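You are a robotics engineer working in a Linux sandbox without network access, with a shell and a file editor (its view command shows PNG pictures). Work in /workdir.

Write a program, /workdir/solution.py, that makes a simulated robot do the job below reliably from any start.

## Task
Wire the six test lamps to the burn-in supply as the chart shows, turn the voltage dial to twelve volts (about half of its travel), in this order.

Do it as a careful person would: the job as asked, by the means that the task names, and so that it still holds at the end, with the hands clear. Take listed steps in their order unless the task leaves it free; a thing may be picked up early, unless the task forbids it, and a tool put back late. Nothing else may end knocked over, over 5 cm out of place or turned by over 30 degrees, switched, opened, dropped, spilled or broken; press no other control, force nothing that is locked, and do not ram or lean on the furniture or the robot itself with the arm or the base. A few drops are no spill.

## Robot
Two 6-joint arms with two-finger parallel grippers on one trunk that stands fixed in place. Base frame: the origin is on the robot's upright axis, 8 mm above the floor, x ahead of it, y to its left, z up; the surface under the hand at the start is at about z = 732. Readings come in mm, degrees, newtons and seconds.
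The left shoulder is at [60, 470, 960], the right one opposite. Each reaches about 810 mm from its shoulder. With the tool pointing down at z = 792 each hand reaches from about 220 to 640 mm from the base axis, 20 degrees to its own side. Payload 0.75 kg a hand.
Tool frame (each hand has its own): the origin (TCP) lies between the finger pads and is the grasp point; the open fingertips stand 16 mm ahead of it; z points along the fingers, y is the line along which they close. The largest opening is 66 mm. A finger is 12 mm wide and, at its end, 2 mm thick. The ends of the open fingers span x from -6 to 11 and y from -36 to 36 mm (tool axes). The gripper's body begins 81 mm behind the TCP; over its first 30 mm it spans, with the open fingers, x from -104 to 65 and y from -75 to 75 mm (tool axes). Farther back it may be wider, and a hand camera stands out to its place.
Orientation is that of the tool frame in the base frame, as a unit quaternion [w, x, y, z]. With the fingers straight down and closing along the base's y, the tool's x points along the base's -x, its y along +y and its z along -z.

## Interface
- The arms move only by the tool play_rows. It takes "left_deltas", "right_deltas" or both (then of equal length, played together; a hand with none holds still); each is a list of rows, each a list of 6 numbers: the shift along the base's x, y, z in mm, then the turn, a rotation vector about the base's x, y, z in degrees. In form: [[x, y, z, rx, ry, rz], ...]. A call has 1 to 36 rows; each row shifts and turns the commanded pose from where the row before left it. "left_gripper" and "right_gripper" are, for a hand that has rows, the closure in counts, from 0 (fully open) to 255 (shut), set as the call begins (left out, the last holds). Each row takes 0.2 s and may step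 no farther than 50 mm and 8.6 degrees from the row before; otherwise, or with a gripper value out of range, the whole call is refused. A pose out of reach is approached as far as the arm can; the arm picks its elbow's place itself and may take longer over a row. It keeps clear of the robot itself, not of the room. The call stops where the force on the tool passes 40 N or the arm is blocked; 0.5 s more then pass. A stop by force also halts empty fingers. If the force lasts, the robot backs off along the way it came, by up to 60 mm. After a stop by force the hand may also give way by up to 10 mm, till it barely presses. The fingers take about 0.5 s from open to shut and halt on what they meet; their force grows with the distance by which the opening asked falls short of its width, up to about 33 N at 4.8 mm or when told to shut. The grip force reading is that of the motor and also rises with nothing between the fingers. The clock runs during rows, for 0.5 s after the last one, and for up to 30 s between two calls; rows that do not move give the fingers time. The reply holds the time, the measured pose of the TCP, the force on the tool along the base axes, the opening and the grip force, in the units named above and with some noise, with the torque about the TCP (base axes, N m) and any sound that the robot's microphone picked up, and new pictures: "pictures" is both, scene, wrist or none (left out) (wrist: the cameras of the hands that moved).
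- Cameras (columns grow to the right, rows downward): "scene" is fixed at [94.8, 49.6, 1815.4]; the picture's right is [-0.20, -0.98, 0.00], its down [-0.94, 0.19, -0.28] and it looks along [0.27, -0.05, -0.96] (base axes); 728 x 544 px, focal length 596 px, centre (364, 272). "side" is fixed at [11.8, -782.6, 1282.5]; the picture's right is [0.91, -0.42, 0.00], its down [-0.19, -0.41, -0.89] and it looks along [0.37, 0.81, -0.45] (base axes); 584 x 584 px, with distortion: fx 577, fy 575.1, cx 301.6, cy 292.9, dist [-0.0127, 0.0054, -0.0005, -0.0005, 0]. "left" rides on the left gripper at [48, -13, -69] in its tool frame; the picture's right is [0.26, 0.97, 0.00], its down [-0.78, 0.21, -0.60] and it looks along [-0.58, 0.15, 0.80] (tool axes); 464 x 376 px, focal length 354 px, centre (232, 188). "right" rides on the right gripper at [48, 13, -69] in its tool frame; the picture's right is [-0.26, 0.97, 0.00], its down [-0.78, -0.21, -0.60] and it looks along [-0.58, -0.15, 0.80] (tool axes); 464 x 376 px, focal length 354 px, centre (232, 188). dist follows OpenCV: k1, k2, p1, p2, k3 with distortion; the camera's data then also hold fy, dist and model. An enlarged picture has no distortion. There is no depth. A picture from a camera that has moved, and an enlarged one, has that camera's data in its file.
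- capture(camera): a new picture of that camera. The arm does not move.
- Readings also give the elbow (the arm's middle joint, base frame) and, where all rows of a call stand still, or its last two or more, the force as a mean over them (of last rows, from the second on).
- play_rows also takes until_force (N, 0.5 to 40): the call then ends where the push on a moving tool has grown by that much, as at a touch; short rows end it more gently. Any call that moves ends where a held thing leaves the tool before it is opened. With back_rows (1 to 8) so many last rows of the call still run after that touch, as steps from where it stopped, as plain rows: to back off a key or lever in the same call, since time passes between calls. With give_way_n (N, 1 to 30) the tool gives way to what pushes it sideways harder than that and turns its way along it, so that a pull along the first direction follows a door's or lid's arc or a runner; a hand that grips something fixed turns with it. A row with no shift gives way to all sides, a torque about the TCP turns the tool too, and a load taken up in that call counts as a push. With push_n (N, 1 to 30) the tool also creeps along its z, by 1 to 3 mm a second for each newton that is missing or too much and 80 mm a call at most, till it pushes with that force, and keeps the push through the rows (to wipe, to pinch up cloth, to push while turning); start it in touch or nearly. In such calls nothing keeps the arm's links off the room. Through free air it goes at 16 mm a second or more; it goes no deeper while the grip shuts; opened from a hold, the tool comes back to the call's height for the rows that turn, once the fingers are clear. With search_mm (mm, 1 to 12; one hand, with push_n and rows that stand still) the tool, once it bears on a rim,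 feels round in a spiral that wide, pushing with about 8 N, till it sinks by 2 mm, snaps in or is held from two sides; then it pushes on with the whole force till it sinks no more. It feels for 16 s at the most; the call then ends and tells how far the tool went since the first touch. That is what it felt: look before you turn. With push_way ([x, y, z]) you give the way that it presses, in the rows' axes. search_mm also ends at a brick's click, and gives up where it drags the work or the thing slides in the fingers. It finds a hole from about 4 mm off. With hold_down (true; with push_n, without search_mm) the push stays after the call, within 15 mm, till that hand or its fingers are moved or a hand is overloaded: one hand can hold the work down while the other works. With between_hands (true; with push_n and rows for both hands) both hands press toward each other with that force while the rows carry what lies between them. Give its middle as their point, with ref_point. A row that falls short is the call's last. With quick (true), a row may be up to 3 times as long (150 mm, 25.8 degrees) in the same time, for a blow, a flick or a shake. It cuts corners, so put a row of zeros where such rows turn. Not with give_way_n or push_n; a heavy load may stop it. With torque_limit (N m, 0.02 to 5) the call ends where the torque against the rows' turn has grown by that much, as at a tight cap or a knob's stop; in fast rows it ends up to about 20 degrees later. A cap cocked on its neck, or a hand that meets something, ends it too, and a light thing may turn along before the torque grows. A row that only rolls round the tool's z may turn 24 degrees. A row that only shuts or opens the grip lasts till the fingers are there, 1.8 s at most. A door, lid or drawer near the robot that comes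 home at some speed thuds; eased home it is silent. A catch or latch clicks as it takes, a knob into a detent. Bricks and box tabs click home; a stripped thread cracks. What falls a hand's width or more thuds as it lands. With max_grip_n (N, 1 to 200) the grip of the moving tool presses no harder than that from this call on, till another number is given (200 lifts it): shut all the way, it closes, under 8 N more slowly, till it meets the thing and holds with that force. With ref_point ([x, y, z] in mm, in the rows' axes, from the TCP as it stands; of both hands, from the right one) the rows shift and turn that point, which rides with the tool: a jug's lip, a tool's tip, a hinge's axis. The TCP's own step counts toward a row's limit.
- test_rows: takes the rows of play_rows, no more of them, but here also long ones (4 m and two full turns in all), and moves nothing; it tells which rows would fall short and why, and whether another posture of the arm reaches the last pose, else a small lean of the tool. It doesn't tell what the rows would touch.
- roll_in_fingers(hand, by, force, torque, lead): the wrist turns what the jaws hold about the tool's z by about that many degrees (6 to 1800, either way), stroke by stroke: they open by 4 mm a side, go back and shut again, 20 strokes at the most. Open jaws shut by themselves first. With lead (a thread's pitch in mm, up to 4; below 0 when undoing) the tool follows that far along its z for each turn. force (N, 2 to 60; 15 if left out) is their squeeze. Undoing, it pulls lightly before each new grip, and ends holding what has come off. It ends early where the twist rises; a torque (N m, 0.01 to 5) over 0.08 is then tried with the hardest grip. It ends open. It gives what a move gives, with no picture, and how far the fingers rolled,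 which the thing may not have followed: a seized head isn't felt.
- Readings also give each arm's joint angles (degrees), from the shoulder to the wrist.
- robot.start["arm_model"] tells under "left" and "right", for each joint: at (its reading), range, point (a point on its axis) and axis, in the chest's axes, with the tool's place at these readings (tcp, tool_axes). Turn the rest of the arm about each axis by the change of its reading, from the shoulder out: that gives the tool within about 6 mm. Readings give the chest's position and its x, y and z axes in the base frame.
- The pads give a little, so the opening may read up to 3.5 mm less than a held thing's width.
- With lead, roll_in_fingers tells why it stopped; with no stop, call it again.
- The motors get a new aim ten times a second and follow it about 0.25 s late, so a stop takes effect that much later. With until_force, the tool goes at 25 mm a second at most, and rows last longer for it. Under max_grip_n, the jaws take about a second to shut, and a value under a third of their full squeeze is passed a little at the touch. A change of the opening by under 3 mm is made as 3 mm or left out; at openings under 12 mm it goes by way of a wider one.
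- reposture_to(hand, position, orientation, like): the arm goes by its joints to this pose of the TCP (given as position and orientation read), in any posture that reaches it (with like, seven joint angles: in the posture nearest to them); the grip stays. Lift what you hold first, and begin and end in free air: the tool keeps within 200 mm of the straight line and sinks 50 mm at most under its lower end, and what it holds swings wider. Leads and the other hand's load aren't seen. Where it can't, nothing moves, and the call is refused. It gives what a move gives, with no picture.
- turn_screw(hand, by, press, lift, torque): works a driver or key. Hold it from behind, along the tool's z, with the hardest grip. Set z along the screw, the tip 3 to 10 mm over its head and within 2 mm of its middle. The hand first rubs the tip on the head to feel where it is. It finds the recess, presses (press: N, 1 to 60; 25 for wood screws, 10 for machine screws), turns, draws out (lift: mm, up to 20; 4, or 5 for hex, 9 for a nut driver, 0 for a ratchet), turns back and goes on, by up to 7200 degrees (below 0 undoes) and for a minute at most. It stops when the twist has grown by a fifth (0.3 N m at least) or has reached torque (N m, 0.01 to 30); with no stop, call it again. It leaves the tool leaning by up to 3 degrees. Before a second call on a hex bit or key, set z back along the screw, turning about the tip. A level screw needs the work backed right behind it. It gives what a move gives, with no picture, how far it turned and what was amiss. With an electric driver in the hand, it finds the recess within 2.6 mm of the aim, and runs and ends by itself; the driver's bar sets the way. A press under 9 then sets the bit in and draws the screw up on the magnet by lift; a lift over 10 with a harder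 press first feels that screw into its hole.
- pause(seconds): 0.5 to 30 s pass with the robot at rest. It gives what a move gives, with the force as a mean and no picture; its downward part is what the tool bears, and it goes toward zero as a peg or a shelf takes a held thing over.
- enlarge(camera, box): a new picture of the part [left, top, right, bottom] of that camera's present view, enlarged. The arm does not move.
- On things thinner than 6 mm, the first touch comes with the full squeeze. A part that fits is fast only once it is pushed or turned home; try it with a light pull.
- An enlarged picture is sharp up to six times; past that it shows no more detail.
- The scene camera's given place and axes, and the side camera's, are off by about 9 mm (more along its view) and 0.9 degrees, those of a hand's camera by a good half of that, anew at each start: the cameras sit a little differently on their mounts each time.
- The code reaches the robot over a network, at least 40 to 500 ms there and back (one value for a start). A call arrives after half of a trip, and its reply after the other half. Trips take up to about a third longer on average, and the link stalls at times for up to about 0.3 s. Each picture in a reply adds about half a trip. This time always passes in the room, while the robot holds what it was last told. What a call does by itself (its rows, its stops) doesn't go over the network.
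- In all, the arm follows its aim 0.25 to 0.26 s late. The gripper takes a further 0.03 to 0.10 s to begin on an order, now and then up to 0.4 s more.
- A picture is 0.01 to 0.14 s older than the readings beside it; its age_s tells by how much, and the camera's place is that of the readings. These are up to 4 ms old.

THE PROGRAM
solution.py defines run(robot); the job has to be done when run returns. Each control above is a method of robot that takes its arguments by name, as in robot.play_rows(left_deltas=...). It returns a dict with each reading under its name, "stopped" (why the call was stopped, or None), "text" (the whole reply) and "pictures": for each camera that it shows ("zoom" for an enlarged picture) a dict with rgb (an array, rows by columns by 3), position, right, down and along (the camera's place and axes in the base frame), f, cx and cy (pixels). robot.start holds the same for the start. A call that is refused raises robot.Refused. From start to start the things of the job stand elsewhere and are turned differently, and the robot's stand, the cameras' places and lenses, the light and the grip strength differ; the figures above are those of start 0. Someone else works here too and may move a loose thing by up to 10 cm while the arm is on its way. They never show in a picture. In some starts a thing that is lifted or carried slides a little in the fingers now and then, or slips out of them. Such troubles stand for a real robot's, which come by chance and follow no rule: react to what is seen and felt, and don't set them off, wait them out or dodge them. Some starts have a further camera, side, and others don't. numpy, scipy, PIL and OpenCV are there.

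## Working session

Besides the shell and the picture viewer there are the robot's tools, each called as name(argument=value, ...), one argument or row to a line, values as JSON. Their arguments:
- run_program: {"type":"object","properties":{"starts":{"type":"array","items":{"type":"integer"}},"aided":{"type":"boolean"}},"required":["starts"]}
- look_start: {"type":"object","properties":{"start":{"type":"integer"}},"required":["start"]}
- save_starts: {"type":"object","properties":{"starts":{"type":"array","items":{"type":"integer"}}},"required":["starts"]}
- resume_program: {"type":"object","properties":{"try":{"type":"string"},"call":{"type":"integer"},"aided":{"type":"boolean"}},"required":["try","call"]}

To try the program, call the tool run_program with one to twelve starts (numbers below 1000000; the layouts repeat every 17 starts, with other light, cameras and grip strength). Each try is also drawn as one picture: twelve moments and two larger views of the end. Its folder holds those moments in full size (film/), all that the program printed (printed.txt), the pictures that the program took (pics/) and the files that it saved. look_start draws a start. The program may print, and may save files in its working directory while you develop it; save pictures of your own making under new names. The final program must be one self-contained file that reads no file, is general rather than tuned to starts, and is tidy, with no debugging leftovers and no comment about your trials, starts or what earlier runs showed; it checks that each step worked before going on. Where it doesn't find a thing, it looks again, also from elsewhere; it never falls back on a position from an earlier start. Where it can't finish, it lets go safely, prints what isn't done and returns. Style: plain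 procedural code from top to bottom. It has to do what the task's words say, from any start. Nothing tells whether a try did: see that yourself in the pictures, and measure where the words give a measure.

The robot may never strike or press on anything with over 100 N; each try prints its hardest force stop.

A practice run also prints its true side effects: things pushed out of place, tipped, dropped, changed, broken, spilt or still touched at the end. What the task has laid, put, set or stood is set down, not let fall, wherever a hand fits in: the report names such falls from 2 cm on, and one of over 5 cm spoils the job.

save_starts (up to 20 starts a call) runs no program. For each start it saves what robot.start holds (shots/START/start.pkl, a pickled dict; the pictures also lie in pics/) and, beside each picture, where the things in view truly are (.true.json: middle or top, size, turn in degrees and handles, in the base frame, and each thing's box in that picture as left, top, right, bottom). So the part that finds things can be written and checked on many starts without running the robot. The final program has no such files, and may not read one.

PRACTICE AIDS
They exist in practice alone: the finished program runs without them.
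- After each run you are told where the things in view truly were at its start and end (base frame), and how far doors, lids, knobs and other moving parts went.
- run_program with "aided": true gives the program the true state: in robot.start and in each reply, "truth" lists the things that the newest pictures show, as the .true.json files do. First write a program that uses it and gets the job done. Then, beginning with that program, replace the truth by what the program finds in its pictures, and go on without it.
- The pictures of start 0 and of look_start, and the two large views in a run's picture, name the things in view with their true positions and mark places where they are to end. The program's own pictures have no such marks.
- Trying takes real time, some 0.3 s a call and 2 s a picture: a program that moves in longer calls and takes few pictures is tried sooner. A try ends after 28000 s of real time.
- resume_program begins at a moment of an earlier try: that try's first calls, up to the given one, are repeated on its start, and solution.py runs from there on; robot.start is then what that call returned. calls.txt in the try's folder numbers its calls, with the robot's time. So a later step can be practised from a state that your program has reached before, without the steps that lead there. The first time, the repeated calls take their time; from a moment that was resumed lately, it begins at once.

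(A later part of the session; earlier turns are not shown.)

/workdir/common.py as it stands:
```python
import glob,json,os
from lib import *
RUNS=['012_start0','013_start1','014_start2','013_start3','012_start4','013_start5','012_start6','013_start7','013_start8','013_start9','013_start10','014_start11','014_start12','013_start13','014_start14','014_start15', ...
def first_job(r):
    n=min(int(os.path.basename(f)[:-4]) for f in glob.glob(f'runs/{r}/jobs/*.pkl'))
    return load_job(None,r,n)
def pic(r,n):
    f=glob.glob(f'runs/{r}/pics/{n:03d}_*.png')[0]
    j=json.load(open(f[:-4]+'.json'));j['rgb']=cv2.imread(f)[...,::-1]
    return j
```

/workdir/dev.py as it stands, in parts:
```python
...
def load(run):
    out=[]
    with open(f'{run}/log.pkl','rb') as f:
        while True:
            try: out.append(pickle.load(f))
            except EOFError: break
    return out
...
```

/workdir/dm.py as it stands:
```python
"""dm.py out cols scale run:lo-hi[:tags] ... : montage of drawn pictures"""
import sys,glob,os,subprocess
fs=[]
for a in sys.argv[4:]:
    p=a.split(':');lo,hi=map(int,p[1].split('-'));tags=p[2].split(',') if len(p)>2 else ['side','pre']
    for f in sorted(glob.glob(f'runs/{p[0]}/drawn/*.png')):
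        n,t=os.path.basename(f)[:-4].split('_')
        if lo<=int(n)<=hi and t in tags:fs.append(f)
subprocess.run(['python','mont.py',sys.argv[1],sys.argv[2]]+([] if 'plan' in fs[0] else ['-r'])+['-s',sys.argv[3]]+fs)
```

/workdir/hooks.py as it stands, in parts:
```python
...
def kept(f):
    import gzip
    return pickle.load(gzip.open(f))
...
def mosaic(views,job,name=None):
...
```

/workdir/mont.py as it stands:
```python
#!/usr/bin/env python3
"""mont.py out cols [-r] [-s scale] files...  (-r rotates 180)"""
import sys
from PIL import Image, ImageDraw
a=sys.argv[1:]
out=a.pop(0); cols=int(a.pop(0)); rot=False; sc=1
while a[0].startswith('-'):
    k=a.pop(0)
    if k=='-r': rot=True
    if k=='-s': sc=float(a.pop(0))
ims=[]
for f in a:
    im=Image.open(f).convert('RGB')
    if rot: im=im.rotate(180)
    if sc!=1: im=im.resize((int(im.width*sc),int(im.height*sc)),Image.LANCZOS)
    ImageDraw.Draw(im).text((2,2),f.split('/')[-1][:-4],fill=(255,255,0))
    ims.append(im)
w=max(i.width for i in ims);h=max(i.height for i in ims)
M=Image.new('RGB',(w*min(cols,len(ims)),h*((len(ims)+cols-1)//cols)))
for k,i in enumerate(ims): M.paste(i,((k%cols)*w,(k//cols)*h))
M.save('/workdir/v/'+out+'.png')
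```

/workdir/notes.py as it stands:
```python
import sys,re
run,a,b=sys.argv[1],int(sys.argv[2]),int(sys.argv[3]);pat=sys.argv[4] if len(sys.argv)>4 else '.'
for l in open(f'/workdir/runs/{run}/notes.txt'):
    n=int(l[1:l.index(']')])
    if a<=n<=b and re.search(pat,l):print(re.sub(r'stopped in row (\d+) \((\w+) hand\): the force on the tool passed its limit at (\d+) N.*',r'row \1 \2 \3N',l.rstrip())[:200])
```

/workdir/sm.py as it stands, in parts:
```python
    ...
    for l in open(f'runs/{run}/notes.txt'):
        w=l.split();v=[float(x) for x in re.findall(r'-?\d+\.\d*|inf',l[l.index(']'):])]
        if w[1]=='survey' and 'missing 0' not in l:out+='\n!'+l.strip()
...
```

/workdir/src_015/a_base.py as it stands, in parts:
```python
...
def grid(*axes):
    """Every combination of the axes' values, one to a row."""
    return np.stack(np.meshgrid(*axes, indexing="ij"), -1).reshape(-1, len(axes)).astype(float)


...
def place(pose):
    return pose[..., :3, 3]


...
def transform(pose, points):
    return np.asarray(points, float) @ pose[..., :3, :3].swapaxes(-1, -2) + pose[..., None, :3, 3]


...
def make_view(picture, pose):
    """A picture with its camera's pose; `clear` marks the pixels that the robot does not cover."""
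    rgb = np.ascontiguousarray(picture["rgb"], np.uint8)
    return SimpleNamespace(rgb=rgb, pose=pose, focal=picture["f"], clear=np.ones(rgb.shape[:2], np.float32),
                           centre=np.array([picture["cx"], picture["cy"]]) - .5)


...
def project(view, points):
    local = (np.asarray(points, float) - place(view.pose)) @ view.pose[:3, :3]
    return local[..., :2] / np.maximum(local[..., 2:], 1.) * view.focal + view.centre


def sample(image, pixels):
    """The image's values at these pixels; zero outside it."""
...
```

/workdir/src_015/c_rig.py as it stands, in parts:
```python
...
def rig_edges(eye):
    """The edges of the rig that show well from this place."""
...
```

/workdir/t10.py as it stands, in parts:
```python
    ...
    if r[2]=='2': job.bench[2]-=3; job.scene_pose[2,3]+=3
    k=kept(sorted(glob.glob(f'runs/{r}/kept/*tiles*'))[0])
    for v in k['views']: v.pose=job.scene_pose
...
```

```bash
cd /workdir && python sm.py 015 && python dm.py p0 2 0.7 015_start0:0-900:plan && python dm.py p2 2 0.7 015_start2:0-900:plan
```

```text
== 015_start0
[283] blu1l (-52,-43,-89) t20 r14 s52(-0,-1,0) b51,79(z5 p8) at(2,-5,11) w0.0 FAILED pick
[451] bla5r (-35,-91,85) t20 r-7 s39(0,5,0) re43r X FAILED pick
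[462] bla5r (-36,-91,86) t20 r-7 s45(1,2,-4) X FAILED pick
[473] bla5r (-36,-91,86) t20 r-7 s38(0,3,-2) re66r X FAILED pick
[484] bla5r (-36,-91,86) t15 r-7 s41(0,6,3) re56r b43,40(z6 p3) X FAILED pick
[497] bla5r (-36,-91,86) t15 r-7 s37(2,4,0) re43r b42,48(z0 p6) X FAILED pick
[510] bla5r (-35,-91,81) t20 r-7 s43(1,2,-4) re26r b43,41(z-1 p1) X FAILED pick
[523] bla5r* (-35,-91,85) t20 r-7 s31(-7,1,0) re102r* b35,53(z6 p-3) X FAILED pick
[536] bla5r (-35,-91,91) t25 r-7 s31(-7,2,0) re69r b35,52(z5 p1) X FAILED pick
== 015_start1
[289] blu1l (-64,-152,-76) t45 r7 s64(9,-1,8) re45r* b73,84(z17 p4) at(1,-0,1) w12.1
== 015_start2
[177] bluCl* (-26,240,88) t40 r-21 s78(-3,-2,0) b79,89(z6 p2) at(-1,-1,2) w5.7
[267] gre6r (-103,7,70) t15 r0 s66(-1,-2,0) b66,91(z7 p2) at(3,4,7) w0.0 FAILED pick
[321] gre6r (-108,14,70) t15 r0 s75(-2,-2,0) b74,92(z7 p1) at(2,3,7) w0.0 FAILED pick
[375] bla5r (-162,-0,84) t15 r0 s60(-3,0,0) b60,72(z6 p-2) at(0,-1,-0) w14.6 |c1 r0 e79 m97(6,2,p-0) |c0 r0 e80 gave up 0.00 FAILED insert
[443] whi3r (-23,-72,-16) t25 r-14 s93(2,-2,0) b88,90(z7 p1) X at(-2,5,10) w0.0 FAILED pick
[536] whi3r (-22,-72,-24) t45 r0 s88(2,-2,0) b88,92(z6 p-1) at(-0,-0,-0) w12.0 X FAILED pick
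[553] whi3r (-24,-75,-2) t20 r-14 s78(1,-3,0) b76,70(z4 p4) at(-2,1,2) w12.0 X FAILED pick
[572] whi3r (-41,-74,-1) t40 r0 s82(-1,-3,6) re24r b84,66(z11 p-4) at(-0,1,1) w12.2 |c2 r8 e70 X gave up 0.00 FAILED insert
== 015_start3
[248] blu1l (-90,-42,-59) t15 r0 s72(2,0,3) b72,86(z9 p2) at(-1,-1,4) w0.0 FAILED pick
== 015_start4
[283] gre6r (-131,136,91) t35 r0 s76(-1,-3,0) re29r b80,70(z9 p14) at(-4,-6,2) w11.9 |c0 r0 e83 X gave up 11.90 FAILED insert
[450] whi3l (-129,126,172) t15 r0 s61(-2,1,0) b59,84(z7 p0) at(0,1,0) w12.1 FAILED pick
== 015_start5
[205] greEr (-15,-188,-69) t30 r21 s66(11,-0,0) re64r* b79,92(z7 p-1) at(-0,1,1) w0.0 FAILED pick
[222] gre6l* (-52,292,80) t35 r-14 s74(0,0,0) b73,93(z6 p-1) at(1,-2,2) w12.0
== 015_start7
== 015_start8
[28] survey  missing 1
[137] yelBl (-230,204,90) t15 r35 s78(-12,-6,22) re17l b90,14(z16 p6) FAILED pick
[149] yelBl (-230,204,90) t15 r35 s78(-12,-6,22) re19l b93,7(z20 p2) FAILED pick
[161] yelBl (-230,204,90) t15 r35 s79(-12,-6,22) re18l b91,10(z19 p7) FAILED pick
[248] yelBl (-230,204,90) t10 r28 s80(-12,-6,24) re24l b94,-0(z32 p9) FAILED pick
[260] yelBl (-230,204,90) t15 r35 s80(-12,-5,24) re22l b91,10(z19 p0) FAILED pick
[272] yelBl (-230,204,90) t15 r35 s81(-12,-5,24) re26l b94,-1(z33 p4) FAILED pick
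[284] yelBl (-230,204,90) t10 r28 s78(-12,-6,23) re30l b92,6(z23 p-3) FAILED pick
[296] yelBl (-230,204,90) t20 r35 s80(-12,-5,24) re24l b93,6(z23 p-7) FAILED pick
[308] yelBl (-230,204,90) t20 r35 s80(-12,-5,23) re32l b89,16(z19 p5) FAILED pick
== 015_start9
[330] bla5r (-172,8,87) t10 r0 s45(-2,1,4) re13r b51,60(z9 p0) at(3,4,7) w0.0 FAILED pick
[385] red2l (-125,6,-91) t20 r0 s65(-0,1,0) b64,94(z6 p1) at(3,-4,8) w0.0 FAILED pick
[474] yel4l (-223,16,-63) t15 r-35 s87(1,1,0) b86,88(z6 p-1) at(2,1,1) w15.0 FAILED pick
[491] yel4l (-222,15,-61) t10 r-35 s86(0,0,0) b86,92(z6 p-1) at(2,-1,2) w14.4 |cinf r0 e11 m94(0,-3,p-3) no room 4.32 -19.96 gave up 12.00 FAILED insert
== 015_start10
== 015_start12
[324] survey ABCFED16 missing 1
[362] survey ABCFED164 missing 1
[397] survey ABCFED1642 missing 1
[433] survey ABCFED16423 missing 1
== 015_start13
[170] bluCl* (-27,249,89) t10 r-21 s84(-0,-0,0) b84,91(z6 p1) at(-1,-0,1) w11.8
```

View /workdir/v/p0.png

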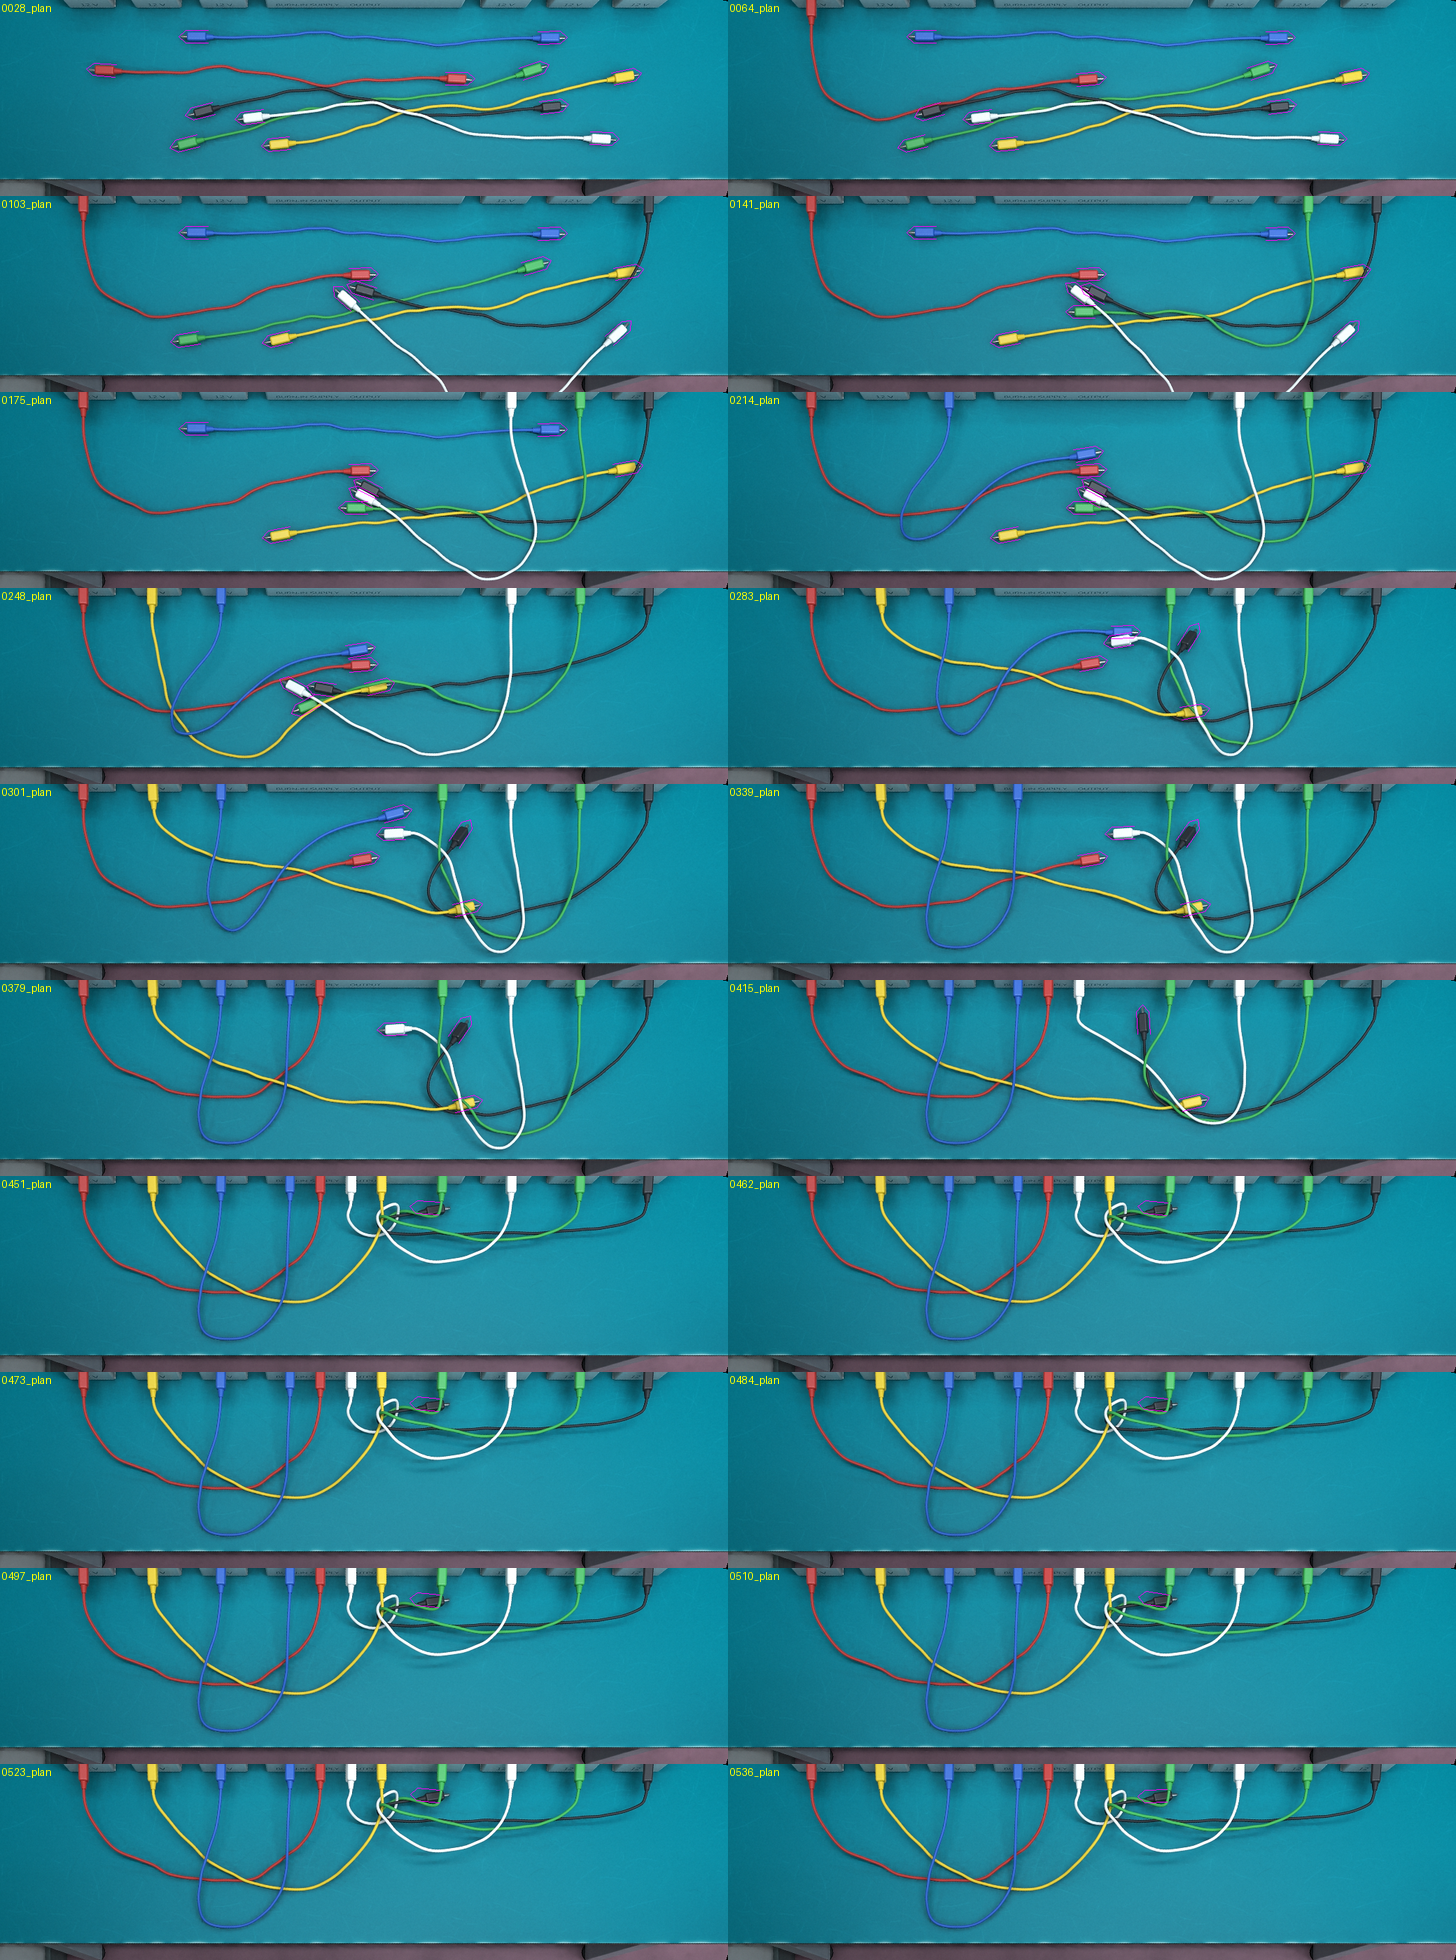

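View /workdir/v/p2.png

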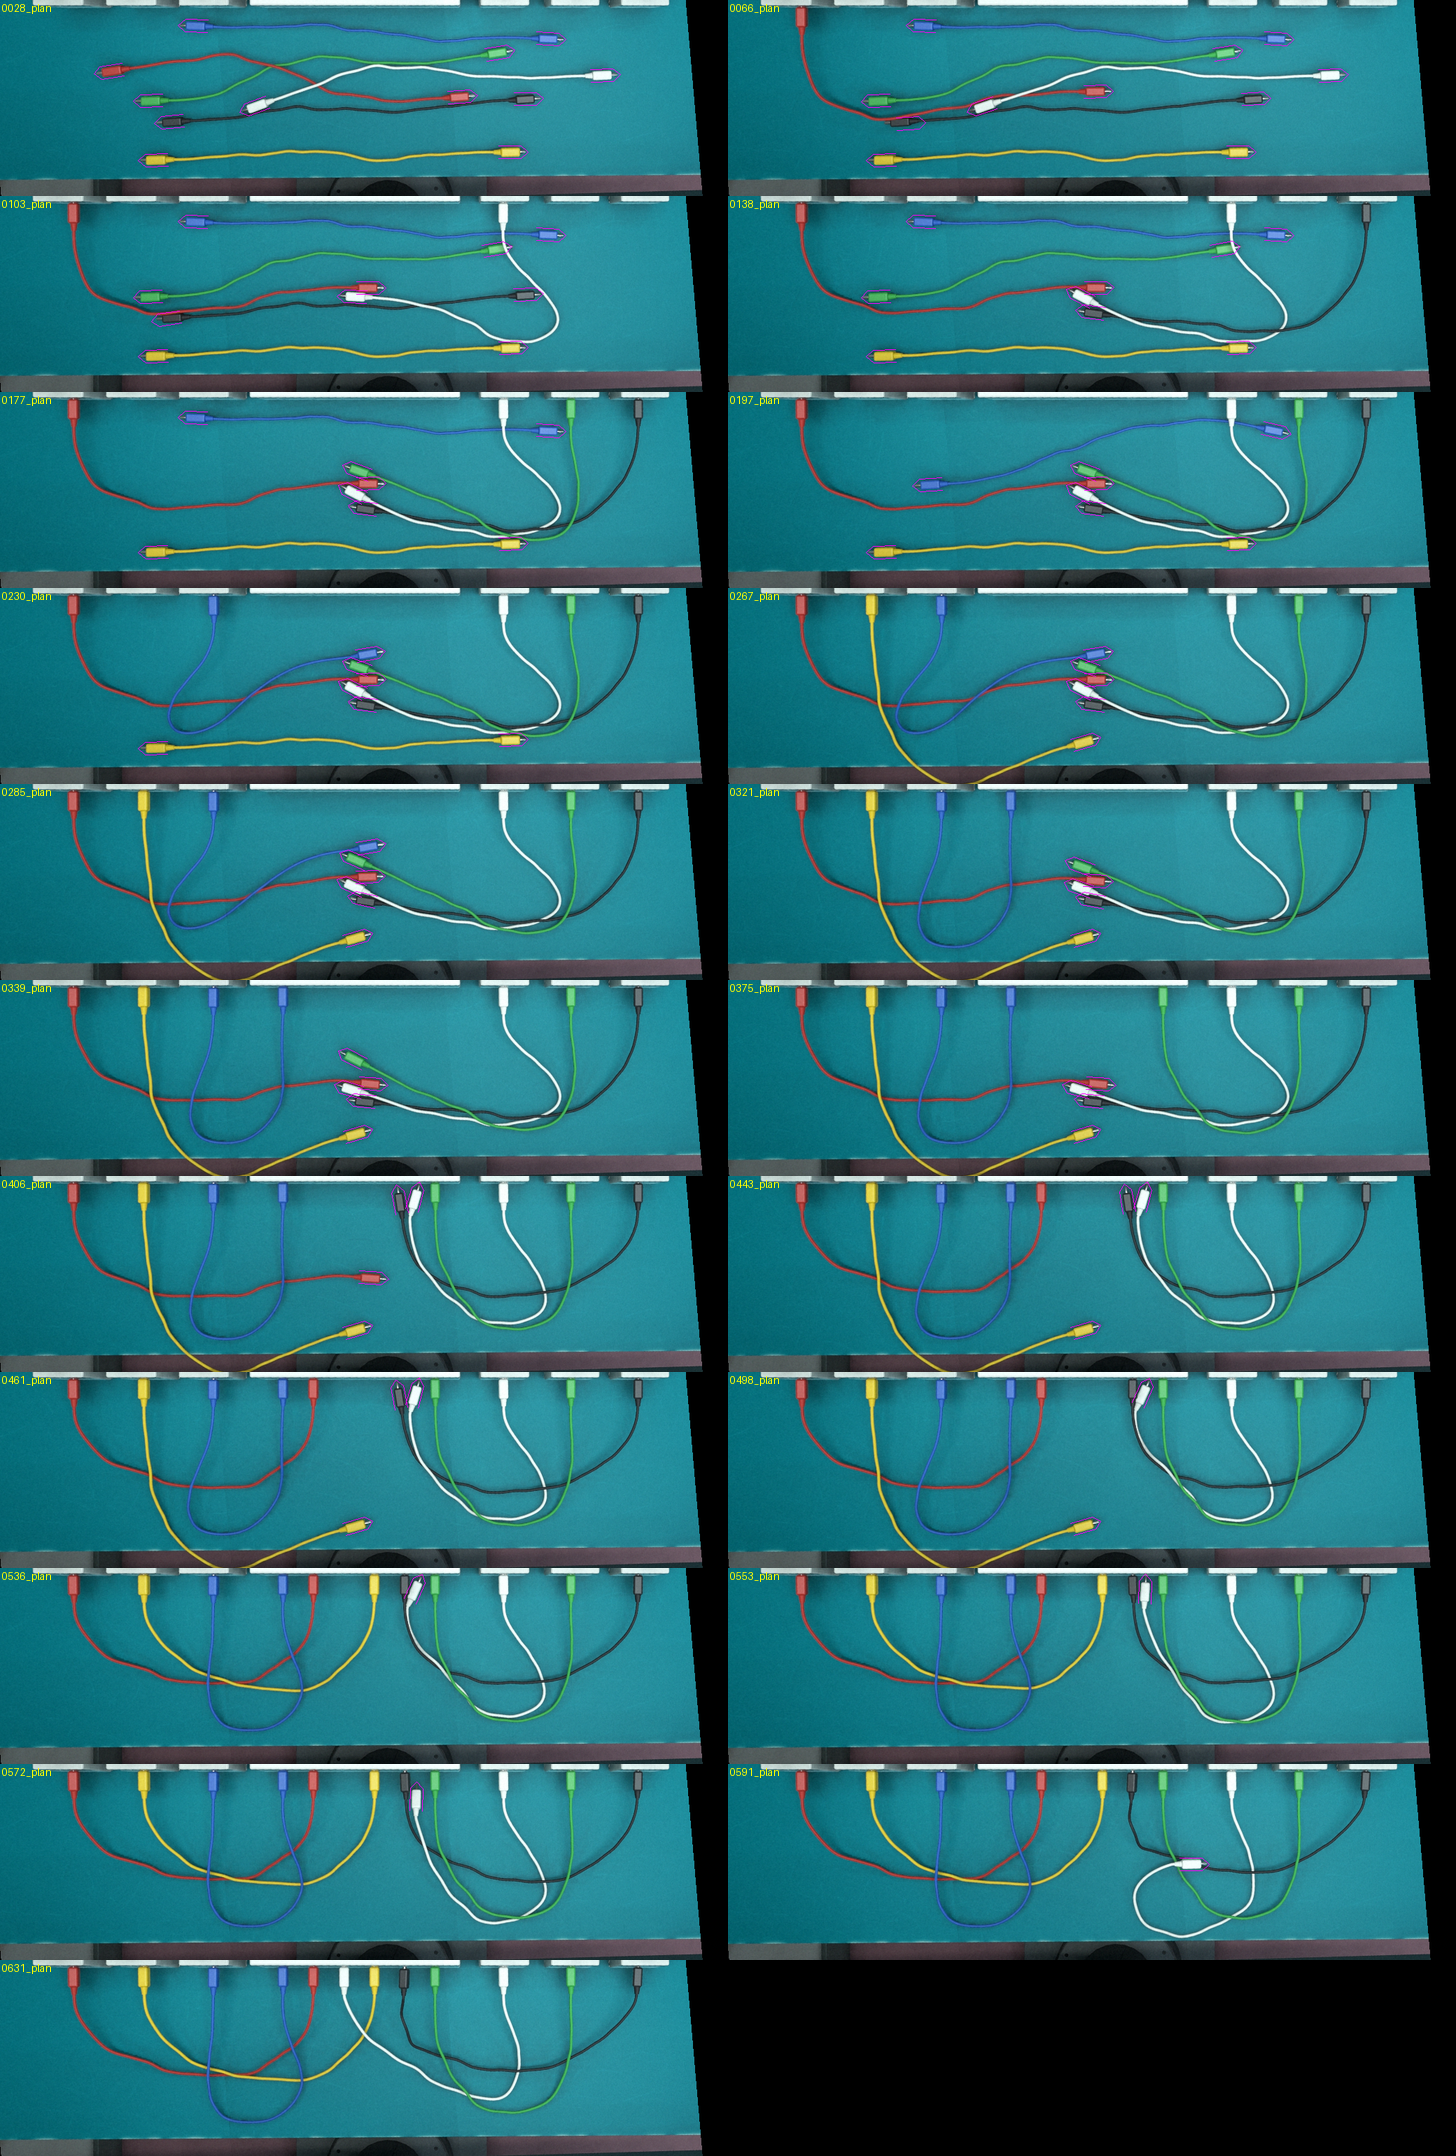

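```bash
cd /workdir && cat mont.py && python - <<'E'
from common import *
ims=[]
for r in RUNS:
    job=first_job(r);job.ends=[]
    k=kept(sorted(glob.glob(f'runs/{r}/kept/*tiles*'))[0])
    mosaic(k['views'],job,'v/tmp.png');im=cv2.resize(cv2.imread('v/tmp.png'),None,fx=.55,fy=.55,interpolation=cv2.INTER_AREA)
    cv2.putText(im,r[9:]+' %.0f %.0f %.0f'%(job.bench[0],job.bench[1],job.bench[3]*57.3),(2,25),0,.45,(0,255,255),1);ims.append(im)
ims.append(ims[0]*0)
cv2.imwrite('v/all.png',np.vstack([np.hstack(ims[i:i+3]) for i in range(0,18,3)]))
E
ls shots/0/pics shots/3/pics
```

```text
#!/usr/bin/env python3
"""mont.py out cols [-r] [-s scale] files...  (-r rotates 180)"""
import sys
from PIL import Image, ImageDraw
a=sys.argv[1:]
out=a.pop(0); cols=int(a.pop(0)); rot=False; sc=1
while a[0].startswith('-'):
    k=a.pop(0)
    if k=='-r': rot=True
    if k=='-s': sc=float(a.pop(0))
ims=[]
for f in a:
    im=Image.open(f).convert('RGB')
    if rot: im=im.rotate(180)
    if sc!=1: im=im.resize((int(im.width*sc),int(im.height*sc)),Image.LANCZOS)
    ImageDraw.Draw(im).text((2,2),f.split('/')[-1][:-4],fill=(255,255,0))
    ims.append(im)
w=max(i.width for i in ims);h=max(i.height for i in ims)
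M=Image.new('RGB',(w*min(cols,len(ims)),h*((len(ims)+cols-1)//cols)))
for k,i in enumerate(ims): M.paste(i,((k%cols)*w,(k//cols)*h))
M.save('/workdir/v/'+out+'.png')
shots/0/pics:
000_left.json
000_left.png
000_left.true.json
000_right.json
000_right.png
000_right.true.json
000_scene.json
000_scene.png
000_scene.true.json
000_side.json
000_side.png
000_side.true.json

shots/3/pics:
000_left.json
000_left.png
000_left.true.json
000_right.json
000_right.png
000_right.true.json
000_scene.json
000_scene.png
000_scene.true.json
000_side.json
000_side.png
000_side.true.json
```

View /workdir/v/all.png

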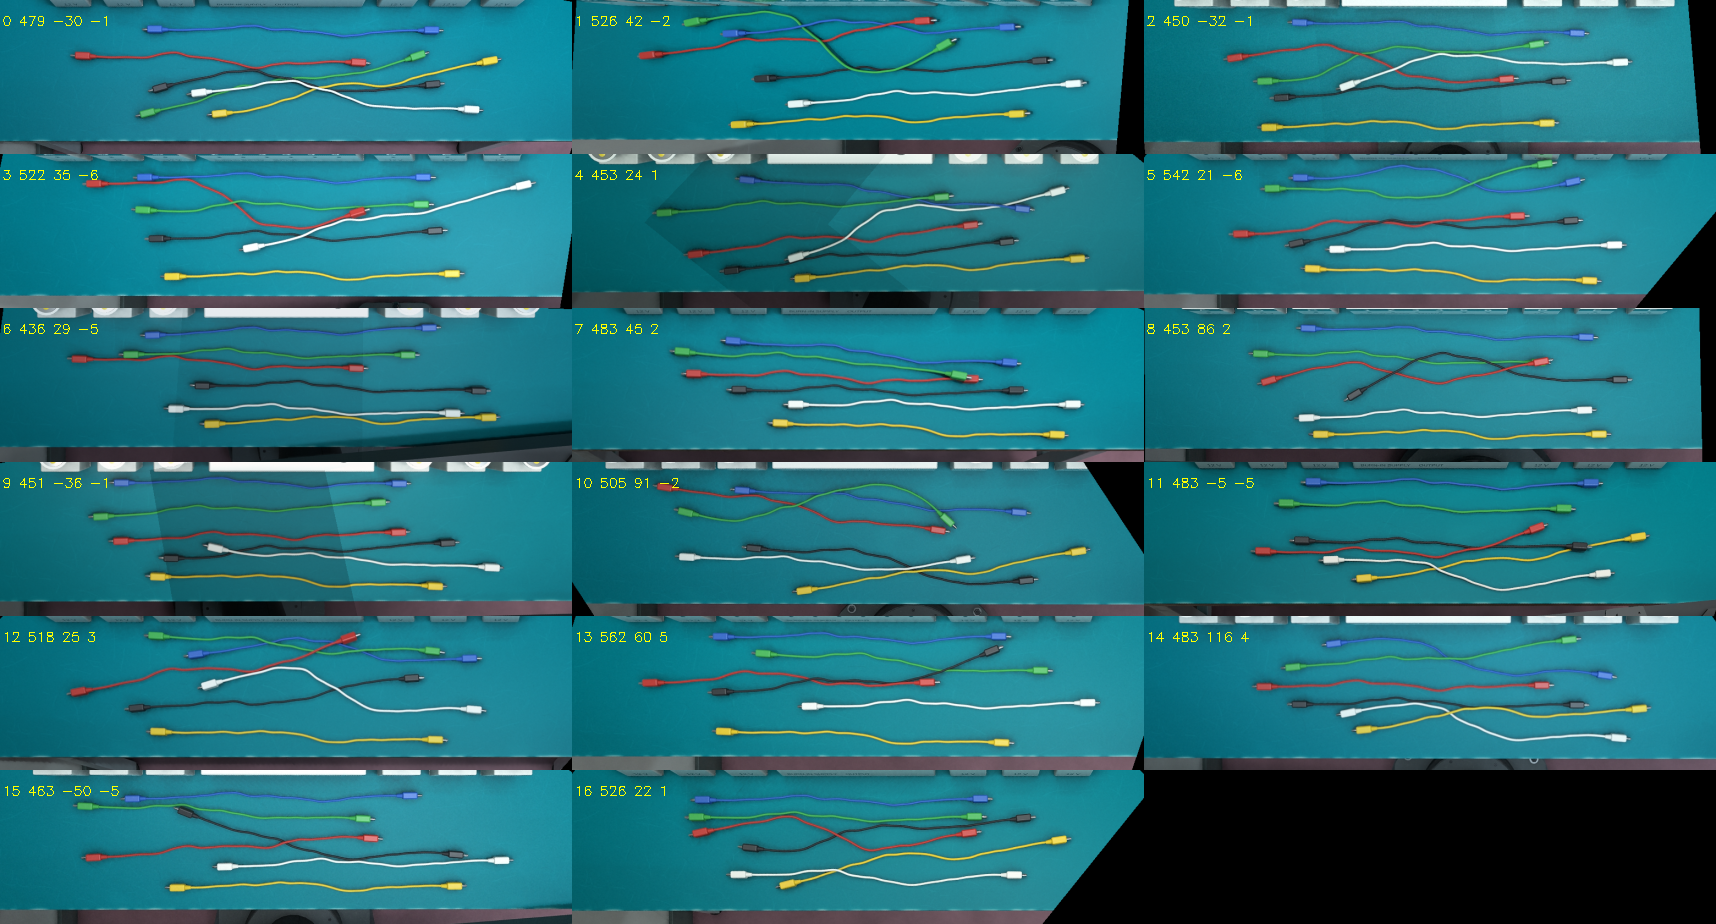

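```bash
cd /workdir && python - <<'E'
from common import *
ims=[]
for r in RUNS:
    job=first_job(r)
    f=sorted(glob.glob(f'runs/{r}/pics/*_scene.png'))[1]
    n=int(os.path.basename(f)[:3]);v=make_view(pic(r,n),job.scene_pose)
    G=grid(np.arange(330,-300,-3.),np.arange(760,-760,-3.),[0]).reshape(210,-1,3)
    im=sample(v.rgb,project(v,G))[...,::-1].copy()
    for y in(620,-620):cv2.line(im,(int((760-y)/3),0),(int((760-y)/3),20),(0,255,255),1)
    cv2.putText(im,r[9:],(2,25),0,.45,(0,255,255),1);ims.append(im)
ims.append(ims[0]*0)
cv2.imwrite('v/all.png',np.vstack([np.hstack(ims[i:i+3]) for i in range(0,18,3)]))
E
python -c "
import json
for t in json.load(open('/workdir/shots/3/pics/000_scene.true.json')):print(str(t)[:150])" | head -30
```

```text
time_s
things
```

View /workdir/v/all.png

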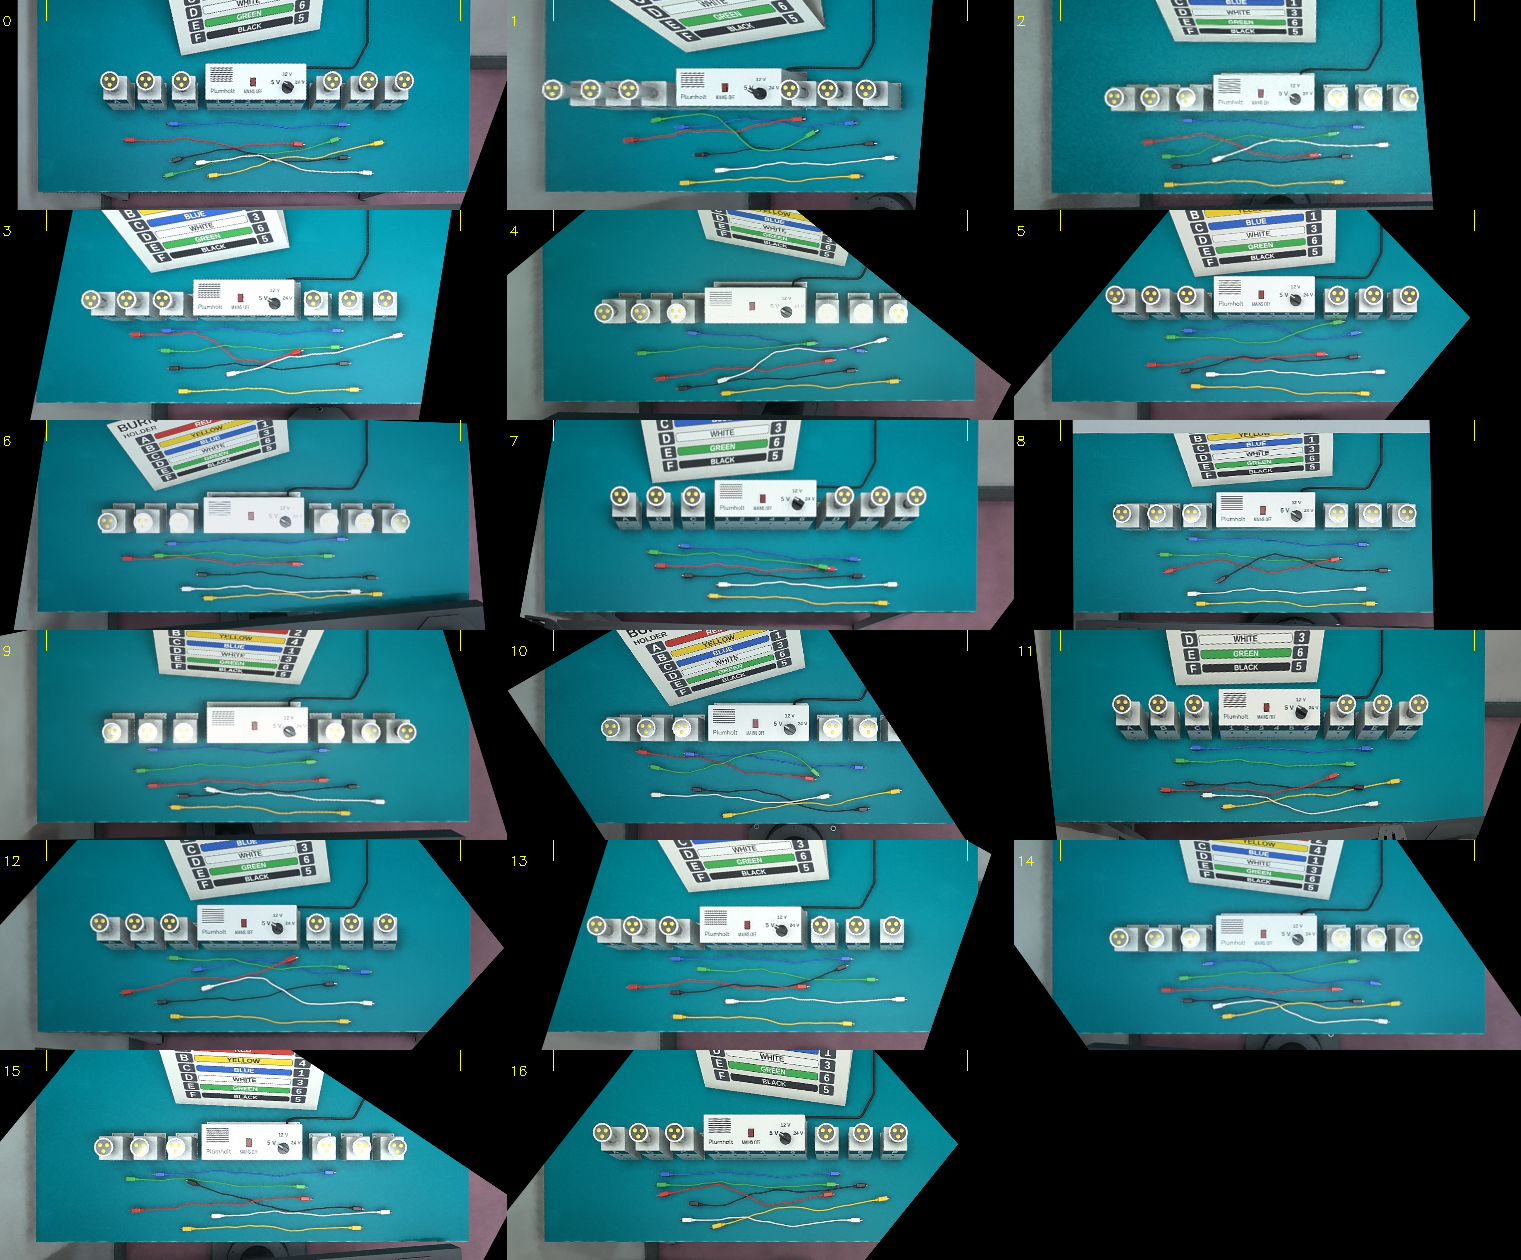

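```bash
cd /workdir && python dm.py a 4 1 015_start8:137-160 && python notes.py 015_start8 137 150
```

```text
[137] survey FAC missing 0
[137] ranks yellowB:20/-15
[137] PLAN yellow B left [-229.6 203.7 6.5 90.5] tilt 15.00 [-4. 0. -3.8] roll 35 None
[139] rig left 122 122 [-0.4 -0.3 -1.9] [2.4 1.2 2.9]
[139] side [33.4 35.5 75.6 78.2] [-11.8 -5.6 22. -7.3 22.1 -14. ]
[139] replan 17.10 left tilt 15.00 [-4.4 0. -2.3] roll 21 None
[141] both [89.8 14. ] [ 7.3 -3.1 -10.6 -2.2 6. -8. ] 15.90
[141] FAILED pick
[149] survey FAC missing 0
[149] ranks yellowB:23/-7
[149] PLAN yellow B left [-229.6 203.7 6.5 90.5] tilt 15.00 [-6.9 0. -4. ] roll 35 None
```

View /workdir/v/a.png

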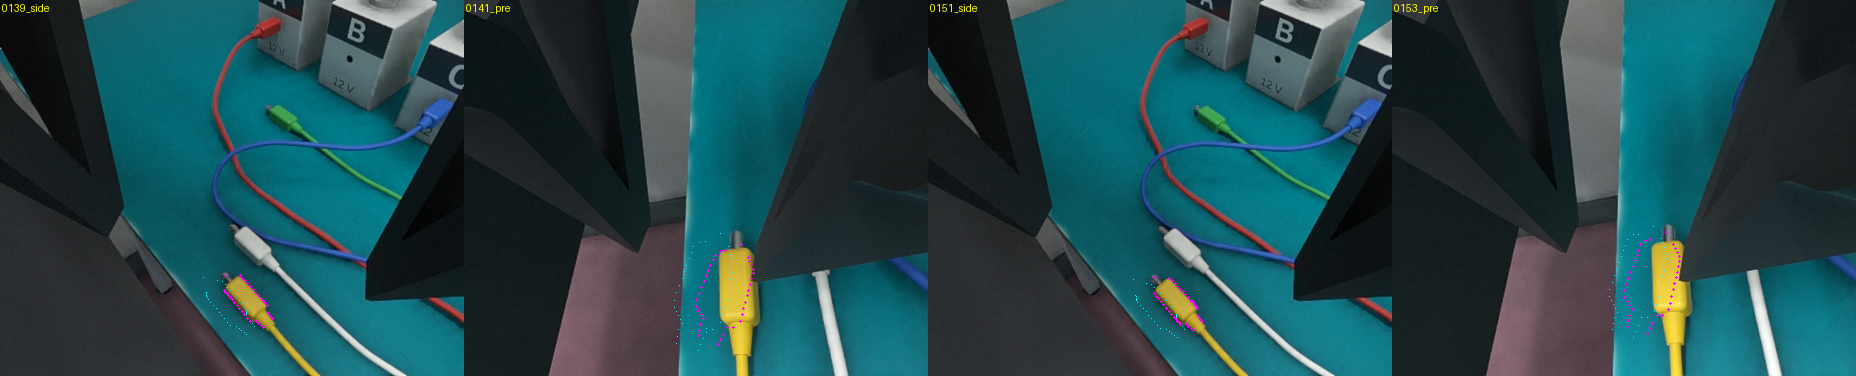

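```bash
cd /workdir && cat > t11.py <<'E'
from common import *
import re
for s in (0,1,2,3,4,5,7,8,9,10,12,13):
    r=f'015_start{s}';out=''
    fs=sorted(glob.glob(f'runs/{r}/kept/*_side.pkl')+glob.glob(f'runs/{r}/kept/*_pick.pkl'))
    L=open(f'runs/{r}/notes.txt').read().splitlines()
    for a,b in zip(fs,fs[1:]):
        if 'side' in a and 'pick' in b:
            A,B=kept(a),kept(b);n=int(os.path.basename(b)[:4])
            l=[l for l in L if l.startswith(f'[{n}] both')][0]
            v=[float(x) for x in re.findall(r'-?\d+\.\d*',l[l.index(']'):])]
            p=transform(B['plug'],[v[2:5]])[0];e=place(A['end'].plug)
            out+=' (%.0f,%.0f):%.0f,%.0f,%.0f'%(*e[:2],*(p-e))
    print(s,place(first_job(r).scene_pose).round(),out[:330])
E
python t11.py
```

```text
0 [-395.   73. 1088.]  (-90,371):-0,0,-0 (-142,-267):0,-0,-2 (-90,-242):-0,-0,-0 (-186,-362):0,0,-1 (-42,239):0,0,-0 (-194,120):-0,-0,-1 (-157,81):-2,0,-1 (-52,-43):1,-0,-2 (-32,-43):-0,-0,-0 (-97,3):-0,-0,-0 (-60,-44):-2,1,4 (-165,-142):0,-0,0 (-36,-91):-3,1,-1 (-35,-91):0,1,-6 (-35,-91):1,2,-7 (-35,-91):-1,-7,-0 (-35,-91):-0,-6,-2
1 [-108. -742.  756.]  (-89,380):0,-1,-1 (-51,230):0,-1,0 (-216,214):1,-2,-1 (-142,-391):1,-2,-0 (-100,-332):1,1,-1 (-70,-167):1,-1,-0 (-79,35):1,-1,0 (-64,-152):-0,-8,10 (-185,-106):1,-1,-0 (-81,-56):1,-1,-1 (-129,-10):1,-0,-2 (-178,-8):1,-2,1 (-203,8):1,-2,-0
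2 [ -29. -172. 1088.]  (-91,360):2,-6,-1 (-97,-340):-0,-5,0 (-131,-230):-2,-3,0 (-66,-185):1,-8,0 (-27,240):1,-3,0 (-122,231):2,-5,-0 (-218,297):2,-6,-1 (-103,7):0,-2,1 (-80,-5):1,-3,-0 (-108,14):0,-2,0 (-103,14):0,-2,0 (-162,-0):-0,-3,-0 (-135,-9):1,-3,-0 (-23,-72):1,-3,0 (-26,-50):0,-3,-1 (-210,13):0,-3,1 (-22,-72):2,-2,-1 (-24,-75):2,-1,-2 (-41,-7
3 [-204. -362. 1096.]  (-41,348):0,-1,-1 (-29,256):1,-1,-1 (-210,203):2,-3,-1 (-44,-430):1,1,0 (-126,-270):0,0,-1 (-79,-244):1,0,-1 (-90,-42):2,-1,2 (-90,-48):1,-1,0 (-94,9):1,0,-1 (-156,-46):2,-2,3 (-133,-9):1,-1,-2 (-167,-8):2,-1,-1 (-204,10):1,-2,-0
4 [  98. -210. 1102.]  (-172,298):-0,-3,-0 (-216,102):-2,-1,2 (-37,203):-0,-2,-0 (-58,-363):-0,-2,1 (-149,-269):-2,-2,-1 (-78,-146):-1,-2,0 (-169,-99):-1,-1,4 (-131,136):0,-2,2 (-108,-93):-1,-1,0 (-182,2):-0,-1,-2 (-207,19):-2,-1,2 (-164,-39):-2,-1,2 (-129,126):-0,-1,0 (-185,135):-1,-1,1
5 [-294. -124. 1114.]  (-135,344):1,1,-1 (-33,235):1,0,-0 (-198,213):0,0,-1 (-110,-255):0,1,-2 (-154,-342):-0,1,-0 (-15,-188):4,-10,1 (-52,292):1,0,-1 (-33,-109):-0,-0,-0 (-86,-47):-1,-1,2 (-123,-3):-0,-0,-1 (-157,-60):-1,-1,1 (-121,36):-0,0,-2 (-178,-12):-0,-0,-0 (-201,95):1,-1,-1
7 [-476.  159. 1058.]  (-109,299):-1,0,0 (-50,227):-1,0,0 (-199,142):-1,-0,2 (-164,-390):1,-0,0 (-140,-286):1,0,-0 (-117,-180):-1,-0,0 (-101,-3):-1,-0,1 (-82,-14):-2,-0,1 (-135,-40):-2,0,2 (-134,10):-1,-1,-0 (-168,5):-2,1,1 (-210,9):-1,0,2
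8 [  11. -102. 1468.]  (-129,-345):10,1,-1 (-128,284):9,-5,0 (-35,221):9,-1,1 (-230,204):9,-9,9 (-230,204):8,-10,14 (-230,204):8,-10,13 (-94,-251):9,-1,1 (-97,-195):9,-1,0 (-229,204):5,-13,25 (-229,204):8,-10,13 (-229,204):4,-13,27 (-229,204):7,-11,16 (-229,204):7,-10,16 (-229,204):8,-10,12
9 [  93.  124. 1089.]  (-133,300):1,-0,-1 (-137,-293):1,2,-1 (-63,-167):1,0,0 (-182,-375):1,1,0 (-27,299):1,-0,-0 (-198,233):1,-0,-1 (-98,-6):1,1,2 (-22,78):1,0,-0 (-172,8):-0,-2,3 (-173,8):0,1,-0 (-125,6):2,0,-1 (-128,6):2,-0,-1 (-152,16):1,1,1 (-223,16):1,-0,-0 (-222,15):1,0,-1 (-145,-20):1,-0,1
10 [ -39.  -81. 1125.]  (-199,-304):-1,-1,-0 (-30,350):1,2,-1 (-217,98):-1,1,-1 (-36,209):-0,1,-0 (-88,-176):-1,-0,-0 (-146,-186):-1,-0,1 (-72,-39):-1,-0,2 (-99,5):-2,-1,1 (-141,-33):-1,-0,4 (-165,20):0,0,-0 (-45,6):0,-0,3 (-66,-83):-1,-1,37
12 [-459. -314. 1398.]  (-127,377):-0,-1,-1 (-200,232):-1,-0,0 (-59,164):-1,-0,0 (-103,-229):1,1,-2 (-51,-260):-0,-1,-0 (-160,-351):-0,-1,-1 (-126,-65):-1,-0,2 (-40,-28):1,0,-1 (-206,8):-0,-0,1 (-90,49):-1,-1,1 (-115,17):-0,-0,0
13 [-264. -352. 1083.]  (-111,377):0,-1,-1 (-147,-417):1,1,-0 (-89,-331):0,0,-0 (-49,-245):1,1,-2 (-27,249):0,-0,-0 (-200,244):1,-2,-0 (-109,210):1,-0,-0 (-84,-6):-0,-1,1 (-76,47):1,0,0 (-129,-41):1,-2,2 (-130,9):1,-1,-1 (-174,42):1,-1,2 (-218,-4):1,-1,0
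```

```bash
cd /workdir && cat > t12.py <<'E'
from common import *
import sys
ims=[]
for r in sys.argv[1:]:
    job=first_job(r)
    for n in (3,4):
        v=make_view(pic(r,n),job.scene_pose);im=v.rgb.copy()
        for u in project(v,rig_edges(place(v.pose))[:,:3]):cv2.circle(im,tuple(int(a+.5) for a in u),1,(255,0,255),-1)
        ims.append(cv2.resize(im,(728,330)) if 0 else im[:360])
    print(open(f'runs/{r}/notes.txt').readline(),[i.shape for i in ims])
ims=[np.pad(i,((0,360-i.shape[0]),(0,900-i.shape[1]),(0,0))) for i in ims]
cv2.imwrite('v/a.png',np.vstack([np.hstack(ims[i:i+2]) for i in range(0,len(ims),2)])[...,::-1])
E
ls runs/015_start8/pics | head -12; python t12.py 015_start8 015_start2
```

```text
000_left.json
000_left.png
000_right.json
000_right.png
000_scene.json
000_scene.png
000_side.json
000_side.png
002_scene.json
002_scene.png
003_zoom.json
003_zoom.png
[5] scene 1.14 394 402 [ 2.7 2.1 -20.9]
 [(360, 728, 3), (360, 728, 3)]
[5] scene 1.02 236 240 [ -0.9 1.8 -10.2]
 [(360, 728, 3), (360, 728, 3), (360, 728, 3), (360, 728, 3)]
```

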